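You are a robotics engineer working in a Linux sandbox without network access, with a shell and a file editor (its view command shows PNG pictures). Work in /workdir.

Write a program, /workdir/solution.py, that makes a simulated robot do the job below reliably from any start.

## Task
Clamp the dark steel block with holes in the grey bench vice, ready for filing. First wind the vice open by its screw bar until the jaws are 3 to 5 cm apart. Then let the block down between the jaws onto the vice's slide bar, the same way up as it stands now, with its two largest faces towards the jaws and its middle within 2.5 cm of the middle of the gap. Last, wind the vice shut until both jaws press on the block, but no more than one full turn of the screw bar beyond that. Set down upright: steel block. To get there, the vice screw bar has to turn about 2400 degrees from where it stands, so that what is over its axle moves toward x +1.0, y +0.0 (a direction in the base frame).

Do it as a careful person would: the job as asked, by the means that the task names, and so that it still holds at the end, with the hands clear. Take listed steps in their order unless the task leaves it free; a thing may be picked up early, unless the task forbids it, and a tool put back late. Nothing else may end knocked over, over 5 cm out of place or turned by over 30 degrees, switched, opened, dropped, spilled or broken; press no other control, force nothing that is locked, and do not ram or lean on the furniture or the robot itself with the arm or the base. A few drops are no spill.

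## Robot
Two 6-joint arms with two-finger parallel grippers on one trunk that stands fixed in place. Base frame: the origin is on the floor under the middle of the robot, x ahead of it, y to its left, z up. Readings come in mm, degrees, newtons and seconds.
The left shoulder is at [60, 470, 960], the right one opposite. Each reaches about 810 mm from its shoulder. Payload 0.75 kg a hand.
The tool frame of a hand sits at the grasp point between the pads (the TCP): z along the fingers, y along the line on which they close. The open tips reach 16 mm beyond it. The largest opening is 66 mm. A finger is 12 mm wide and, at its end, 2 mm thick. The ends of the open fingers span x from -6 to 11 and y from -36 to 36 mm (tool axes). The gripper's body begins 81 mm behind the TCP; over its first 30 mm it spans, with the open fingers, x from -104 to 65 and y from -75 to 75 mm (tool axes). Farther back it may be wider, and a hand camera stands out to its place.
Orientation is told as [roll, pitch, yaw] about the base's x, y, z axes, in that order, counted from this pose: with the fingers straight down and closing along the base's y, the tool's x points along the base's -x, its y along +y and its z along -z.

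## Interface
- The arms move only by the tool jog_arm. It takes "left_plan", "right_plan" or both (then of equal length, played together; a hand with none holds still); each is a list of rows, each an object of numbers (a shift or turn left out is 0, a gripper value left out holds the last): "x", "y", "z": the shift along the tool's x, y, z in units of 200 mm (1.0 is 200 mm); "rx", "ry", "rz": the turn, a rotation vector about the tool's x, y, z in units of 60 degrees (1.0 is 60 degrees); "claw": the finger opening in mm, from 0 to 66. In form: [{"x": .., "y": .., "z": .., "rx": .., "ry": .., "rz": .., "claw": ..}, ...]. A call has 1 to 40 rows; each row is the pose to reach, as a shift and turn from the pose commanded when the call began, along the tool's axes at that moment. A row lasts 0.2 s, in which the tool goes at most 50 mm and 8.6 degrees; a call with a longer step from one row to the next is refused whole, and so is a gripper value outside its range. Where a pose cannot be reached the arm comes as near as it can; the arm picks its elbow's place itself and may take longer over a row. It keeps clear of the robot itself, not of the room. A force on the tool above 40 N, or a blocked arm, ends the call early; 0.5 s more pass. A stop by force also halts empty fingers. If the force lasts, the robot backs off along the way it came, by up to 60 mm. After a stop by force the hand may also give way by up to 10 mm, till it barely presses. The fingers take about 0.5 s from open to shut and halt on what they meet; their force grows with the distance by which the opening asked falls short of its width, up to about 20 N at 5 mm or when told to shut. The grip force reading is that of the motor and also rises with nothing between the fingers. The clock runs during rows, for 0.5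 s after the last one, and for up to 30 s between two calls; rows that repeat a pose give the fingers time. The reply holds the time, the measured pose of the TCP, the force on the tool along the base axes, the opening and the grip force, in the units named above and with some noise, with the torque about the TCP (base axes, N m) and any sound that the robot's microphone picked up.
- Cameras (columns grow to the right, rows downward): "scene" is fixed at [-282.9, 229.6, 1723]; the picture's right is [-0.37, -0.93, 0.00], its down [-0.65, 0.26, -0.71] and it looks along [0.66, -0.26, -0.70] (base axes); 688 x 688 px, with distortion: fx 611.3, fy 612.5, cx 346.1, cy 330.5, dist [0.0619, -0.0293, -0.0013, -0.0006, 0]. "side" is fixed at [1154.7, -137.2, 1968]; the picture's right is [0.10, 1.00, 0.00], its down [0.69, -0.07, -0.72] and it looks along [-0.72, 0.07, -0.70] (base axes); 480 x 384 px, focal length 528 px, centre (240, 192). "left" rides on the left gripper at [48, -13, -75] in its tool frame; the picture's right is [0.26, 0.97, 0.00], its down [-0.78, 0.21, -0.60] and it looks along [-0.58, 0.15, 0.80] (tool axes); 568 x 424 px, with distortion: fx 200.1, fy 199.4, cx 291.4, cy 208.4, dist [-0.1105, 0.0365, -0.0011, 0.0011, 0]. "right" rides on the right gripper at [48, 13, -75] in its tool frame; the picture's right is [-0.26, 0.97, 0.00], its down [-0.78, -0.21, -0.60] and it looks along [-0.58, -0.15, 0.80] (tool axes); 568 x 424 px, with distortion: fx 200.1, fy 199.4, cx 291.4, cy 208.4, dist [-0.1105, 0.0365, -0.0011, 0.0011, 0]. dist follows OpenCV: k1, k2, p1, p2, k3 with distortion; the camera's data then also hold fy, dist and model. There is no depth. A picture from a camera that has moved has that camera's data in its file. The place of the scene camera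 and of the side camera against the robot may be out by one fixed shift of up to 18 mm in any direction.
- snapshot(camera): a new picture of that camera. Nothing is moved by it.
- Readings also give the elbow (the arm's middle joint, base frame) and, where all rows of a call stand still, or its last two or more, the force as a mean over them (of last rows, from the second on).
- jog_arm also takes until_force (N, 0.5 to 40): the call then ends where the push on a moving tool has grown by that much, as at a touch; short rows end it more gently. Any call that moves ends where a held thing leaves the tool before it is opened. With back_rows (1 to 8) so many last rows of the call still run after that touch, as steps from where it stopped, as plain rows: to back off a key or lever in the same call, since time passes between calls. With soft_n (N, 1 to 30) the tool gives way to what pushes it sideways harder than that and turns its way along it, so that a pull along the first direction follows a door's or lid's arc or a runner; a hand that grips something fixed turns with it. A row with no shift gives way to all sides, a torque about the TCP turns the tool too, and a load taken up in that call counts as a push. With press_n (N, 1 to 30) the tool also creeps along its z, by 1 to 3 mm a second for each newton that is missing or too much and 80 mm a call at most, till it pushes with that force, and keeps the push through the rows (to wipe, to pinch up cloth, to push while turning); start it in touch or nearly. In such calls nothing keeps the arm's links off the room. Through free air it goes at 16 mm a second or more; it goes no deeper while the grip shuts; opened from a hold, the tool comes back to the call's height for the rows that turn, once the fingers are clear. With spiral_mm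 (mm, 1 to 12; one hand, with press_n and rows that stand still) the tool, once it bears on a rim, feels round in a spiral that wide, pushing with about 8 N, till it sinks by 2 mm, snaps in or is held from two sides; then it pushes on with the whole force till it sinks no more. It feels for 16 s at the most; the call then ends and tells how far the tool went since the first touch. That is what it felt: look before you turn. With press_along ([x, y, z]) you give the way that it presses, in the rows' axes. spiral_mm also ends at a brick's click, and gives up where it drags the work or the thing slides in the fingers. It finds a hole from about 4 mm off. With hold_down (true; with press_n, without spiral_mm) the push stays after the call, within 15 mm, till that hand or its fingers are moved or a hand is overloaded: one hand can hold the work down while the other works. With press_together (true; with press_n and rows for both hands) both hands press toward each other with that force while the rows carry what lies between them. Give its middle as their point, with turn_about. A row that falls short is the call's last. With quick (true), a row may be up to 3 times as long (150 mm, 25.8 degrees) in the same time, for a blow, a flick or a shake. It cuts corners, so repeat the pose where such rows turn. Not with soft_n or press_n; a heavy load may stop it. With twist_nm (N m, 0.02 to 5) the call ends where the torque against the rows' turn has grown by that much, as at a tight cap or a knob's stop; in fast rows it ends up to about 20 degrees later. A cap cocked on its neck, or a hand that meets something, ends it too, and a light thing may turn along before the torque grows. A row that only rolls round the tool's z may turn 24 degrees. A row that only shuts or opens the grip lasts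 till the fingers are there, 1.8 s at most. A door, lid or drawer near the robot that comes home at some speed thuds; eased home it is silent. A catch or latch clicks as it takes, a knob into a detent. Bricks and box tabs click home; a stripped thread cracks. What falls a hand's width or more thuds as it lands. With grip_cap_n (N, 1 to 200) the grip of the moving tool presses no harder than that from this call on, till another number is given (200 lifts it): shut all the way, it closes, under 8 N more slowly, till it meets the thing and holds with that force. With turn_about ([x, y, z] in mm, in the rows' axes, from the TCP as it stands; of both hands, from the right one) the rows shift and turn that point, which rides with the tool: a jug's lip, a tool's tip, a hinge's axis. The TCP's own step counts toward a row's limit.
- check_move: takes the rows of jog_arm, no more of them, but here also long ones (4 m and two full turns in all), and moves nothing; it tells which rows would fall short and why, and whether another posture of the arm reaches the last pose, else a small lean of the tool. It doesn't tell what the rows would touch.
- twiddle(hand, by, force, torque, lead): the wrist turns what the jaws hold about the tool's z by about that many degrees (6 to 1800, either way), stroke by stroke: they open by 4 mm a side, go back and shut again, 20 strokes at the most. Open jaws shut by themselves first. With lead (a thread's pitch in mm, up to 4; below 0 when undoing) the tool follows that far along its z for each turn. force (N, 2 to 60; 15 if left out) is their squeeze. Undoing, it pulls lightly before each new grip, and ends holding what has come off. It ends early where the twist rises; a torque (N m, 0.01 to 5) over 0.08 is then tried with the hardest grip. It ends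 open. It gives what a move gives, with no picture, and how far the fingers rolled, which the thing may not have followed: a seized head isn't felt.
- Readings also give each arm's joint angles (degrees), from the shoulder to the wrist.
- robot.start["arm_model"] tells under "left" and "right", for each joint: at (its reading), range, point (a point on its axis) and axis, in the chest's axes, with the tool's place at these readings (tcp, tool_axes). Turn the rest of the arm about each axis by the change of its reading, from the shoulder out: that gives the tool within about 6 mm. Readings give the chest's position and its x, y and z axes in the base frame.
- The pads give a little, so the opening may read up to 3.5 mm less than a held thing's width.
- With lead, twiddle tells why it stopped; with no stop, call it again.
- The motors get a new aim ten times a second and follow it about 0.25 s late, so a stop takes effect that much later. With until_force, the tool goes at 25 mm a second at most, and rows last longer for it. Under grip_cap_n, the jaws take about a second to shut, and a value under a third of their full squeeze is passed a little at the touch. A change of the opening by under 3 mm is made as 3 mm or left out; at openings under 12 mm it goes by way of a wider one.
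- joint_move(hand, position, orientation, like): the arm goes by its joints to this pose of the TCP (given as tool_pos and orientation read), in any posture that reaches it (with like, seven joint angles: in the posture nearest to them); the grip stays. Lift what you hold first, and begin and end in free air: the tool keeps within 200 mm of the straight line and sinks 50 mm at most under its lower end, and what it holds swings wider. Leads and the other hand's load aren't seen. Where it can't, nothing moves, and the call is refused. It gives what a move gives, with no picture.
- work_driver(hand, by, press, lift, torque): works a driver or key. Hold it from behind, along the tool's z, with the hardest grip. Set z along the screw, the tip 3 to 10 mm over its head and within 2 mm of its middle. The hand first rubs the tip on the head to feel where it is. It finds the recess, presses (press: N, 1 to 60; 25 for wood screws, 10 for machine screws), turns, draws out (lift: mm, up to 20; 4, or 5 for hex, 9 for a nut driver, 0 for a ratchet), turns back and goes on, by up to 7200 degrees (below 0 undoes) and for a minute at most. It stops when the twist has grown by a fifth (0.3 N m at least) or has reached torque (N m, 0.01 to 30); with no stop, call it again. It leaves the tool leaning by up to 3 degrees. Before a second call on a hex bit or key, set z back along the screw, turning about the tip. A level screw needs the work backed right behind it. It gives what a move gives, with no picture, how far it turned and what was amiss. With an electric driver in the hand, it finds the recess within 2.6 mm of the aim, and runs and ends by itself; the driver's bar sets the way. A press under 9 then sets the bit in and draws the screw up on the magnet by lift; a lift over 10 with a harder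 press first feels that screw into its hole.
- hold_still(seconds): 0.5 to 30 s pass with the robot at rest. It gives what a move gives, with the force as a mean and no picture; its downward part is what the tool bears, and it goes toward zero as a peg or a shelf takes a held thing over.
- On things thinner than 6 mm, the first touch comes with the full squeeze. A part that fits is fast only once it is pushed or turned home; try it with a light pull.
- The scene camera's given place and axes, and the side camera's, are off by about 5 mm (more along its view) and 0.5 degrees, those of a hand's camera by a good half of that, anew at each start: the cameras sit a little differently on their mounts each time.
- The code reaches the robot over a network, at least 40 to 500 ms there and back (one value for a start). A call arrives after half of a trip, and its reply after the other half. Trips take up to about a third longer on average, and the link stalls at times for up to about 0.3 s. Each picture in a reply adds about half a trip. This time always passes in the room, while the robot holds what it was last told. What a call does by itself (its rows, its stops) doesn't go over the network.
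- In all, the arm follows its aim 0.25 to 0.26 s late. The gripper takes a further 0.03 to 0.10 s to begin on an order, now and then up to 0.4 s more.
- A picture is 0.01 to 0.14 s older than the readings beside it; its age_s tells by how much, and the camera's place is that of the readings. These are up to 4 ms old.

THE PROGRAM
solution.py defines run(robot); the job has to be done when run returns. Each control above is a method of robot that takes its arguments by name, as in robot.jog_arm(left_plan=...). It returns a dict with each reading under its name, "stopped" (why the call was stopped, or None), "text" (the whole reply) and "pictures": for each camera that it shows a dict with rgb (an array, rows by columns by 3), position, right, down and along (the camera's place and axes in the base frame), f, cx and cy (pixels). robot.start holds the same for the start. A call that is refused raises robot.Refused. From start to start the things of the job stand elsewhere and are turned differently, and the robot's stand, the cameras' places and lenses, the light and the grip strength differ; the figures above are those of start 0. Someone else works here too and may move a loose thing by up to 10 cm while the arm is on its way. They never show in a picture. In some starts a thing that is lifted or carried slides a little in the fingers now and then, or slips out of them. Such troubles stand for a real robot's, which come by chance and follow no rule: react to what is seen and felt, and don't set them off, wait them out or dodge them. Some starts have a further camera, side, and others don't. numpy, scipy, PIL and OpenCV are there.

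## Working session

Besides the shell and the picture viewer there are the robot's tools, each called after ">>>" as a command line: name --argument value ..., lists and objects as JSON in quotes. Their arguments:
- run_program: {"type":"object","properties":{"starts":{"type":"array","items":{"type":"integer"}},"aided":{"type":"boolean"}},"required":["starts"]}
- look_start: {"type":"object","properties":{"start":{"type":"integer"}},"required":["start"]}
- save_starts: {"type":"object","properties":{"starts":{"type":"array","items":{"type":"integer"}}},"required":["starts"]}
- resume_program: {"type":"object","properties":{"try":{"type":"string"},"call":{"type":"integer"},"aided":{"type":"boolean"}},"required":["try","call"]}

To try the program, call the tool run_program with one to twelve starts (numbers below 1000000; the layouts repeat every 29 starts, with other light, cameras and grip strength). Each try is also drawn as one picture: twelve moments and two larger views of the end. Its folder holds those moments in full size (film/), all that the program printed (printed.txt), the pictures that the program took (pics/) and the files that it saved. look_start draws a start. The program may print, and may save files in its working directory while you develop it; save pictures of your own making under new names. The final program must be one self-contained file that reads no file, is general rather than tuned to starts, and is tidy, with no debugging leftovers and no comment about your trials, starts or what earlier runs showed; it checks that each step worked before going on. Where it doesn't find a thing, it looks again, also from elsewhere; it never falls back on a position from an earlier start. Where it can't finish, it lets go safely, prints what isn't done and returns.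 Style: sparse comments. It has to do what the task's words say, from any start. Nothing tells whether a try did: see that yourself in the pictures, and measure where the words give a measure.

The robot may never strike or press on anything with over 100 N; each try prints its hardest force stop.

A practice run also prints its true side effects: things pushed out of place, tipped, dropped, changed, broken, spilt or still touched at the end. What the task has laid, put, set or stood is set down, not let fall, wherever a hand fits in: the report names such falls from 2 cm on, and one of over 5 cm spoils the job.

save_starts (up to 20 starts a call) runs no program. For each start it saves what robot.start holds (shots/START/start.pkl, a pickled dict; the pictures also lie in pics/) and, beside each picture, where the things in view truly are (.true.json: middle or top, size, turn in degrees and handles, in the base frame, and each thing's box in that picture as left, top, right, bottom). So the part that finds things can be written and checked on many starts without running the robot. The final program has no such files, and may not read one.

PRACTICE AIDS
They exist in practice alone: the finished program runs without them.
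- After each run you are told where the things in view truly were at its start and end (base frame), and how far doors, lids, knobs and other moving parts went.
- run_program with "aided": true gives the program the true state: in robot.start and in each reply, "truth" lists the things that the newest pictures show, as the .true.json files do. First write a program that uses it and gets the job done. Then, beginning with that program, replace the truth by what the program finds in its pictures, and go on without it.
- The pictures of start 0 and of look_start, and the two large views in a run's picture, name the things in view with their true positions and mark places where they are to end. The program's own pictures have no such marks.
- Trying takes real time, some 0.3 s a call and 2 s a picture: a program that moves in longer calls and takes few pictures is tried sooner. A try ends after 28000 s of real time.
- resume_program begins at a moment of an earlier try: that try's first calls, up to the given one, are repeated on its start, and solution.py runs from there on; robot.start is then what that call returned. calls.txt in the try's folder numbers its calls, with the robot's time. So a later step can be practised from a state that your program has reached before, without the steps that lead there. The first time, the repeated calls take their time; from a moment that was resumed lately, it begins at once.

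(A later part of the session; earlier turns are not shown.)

View /workdir/v/final_ends.png

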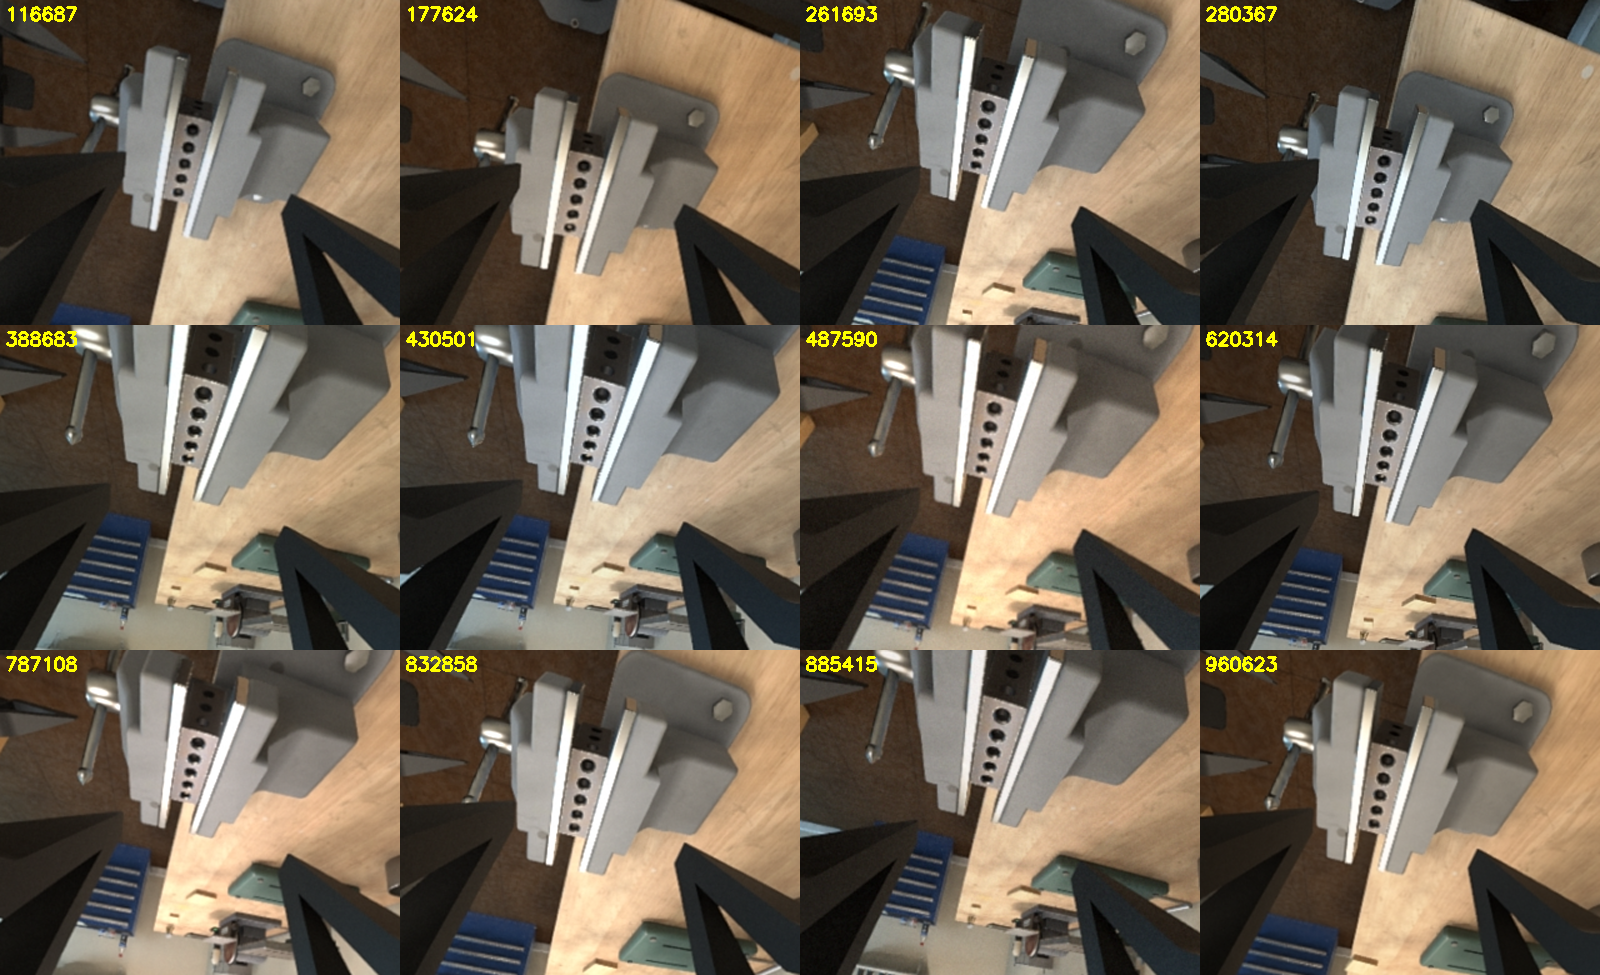

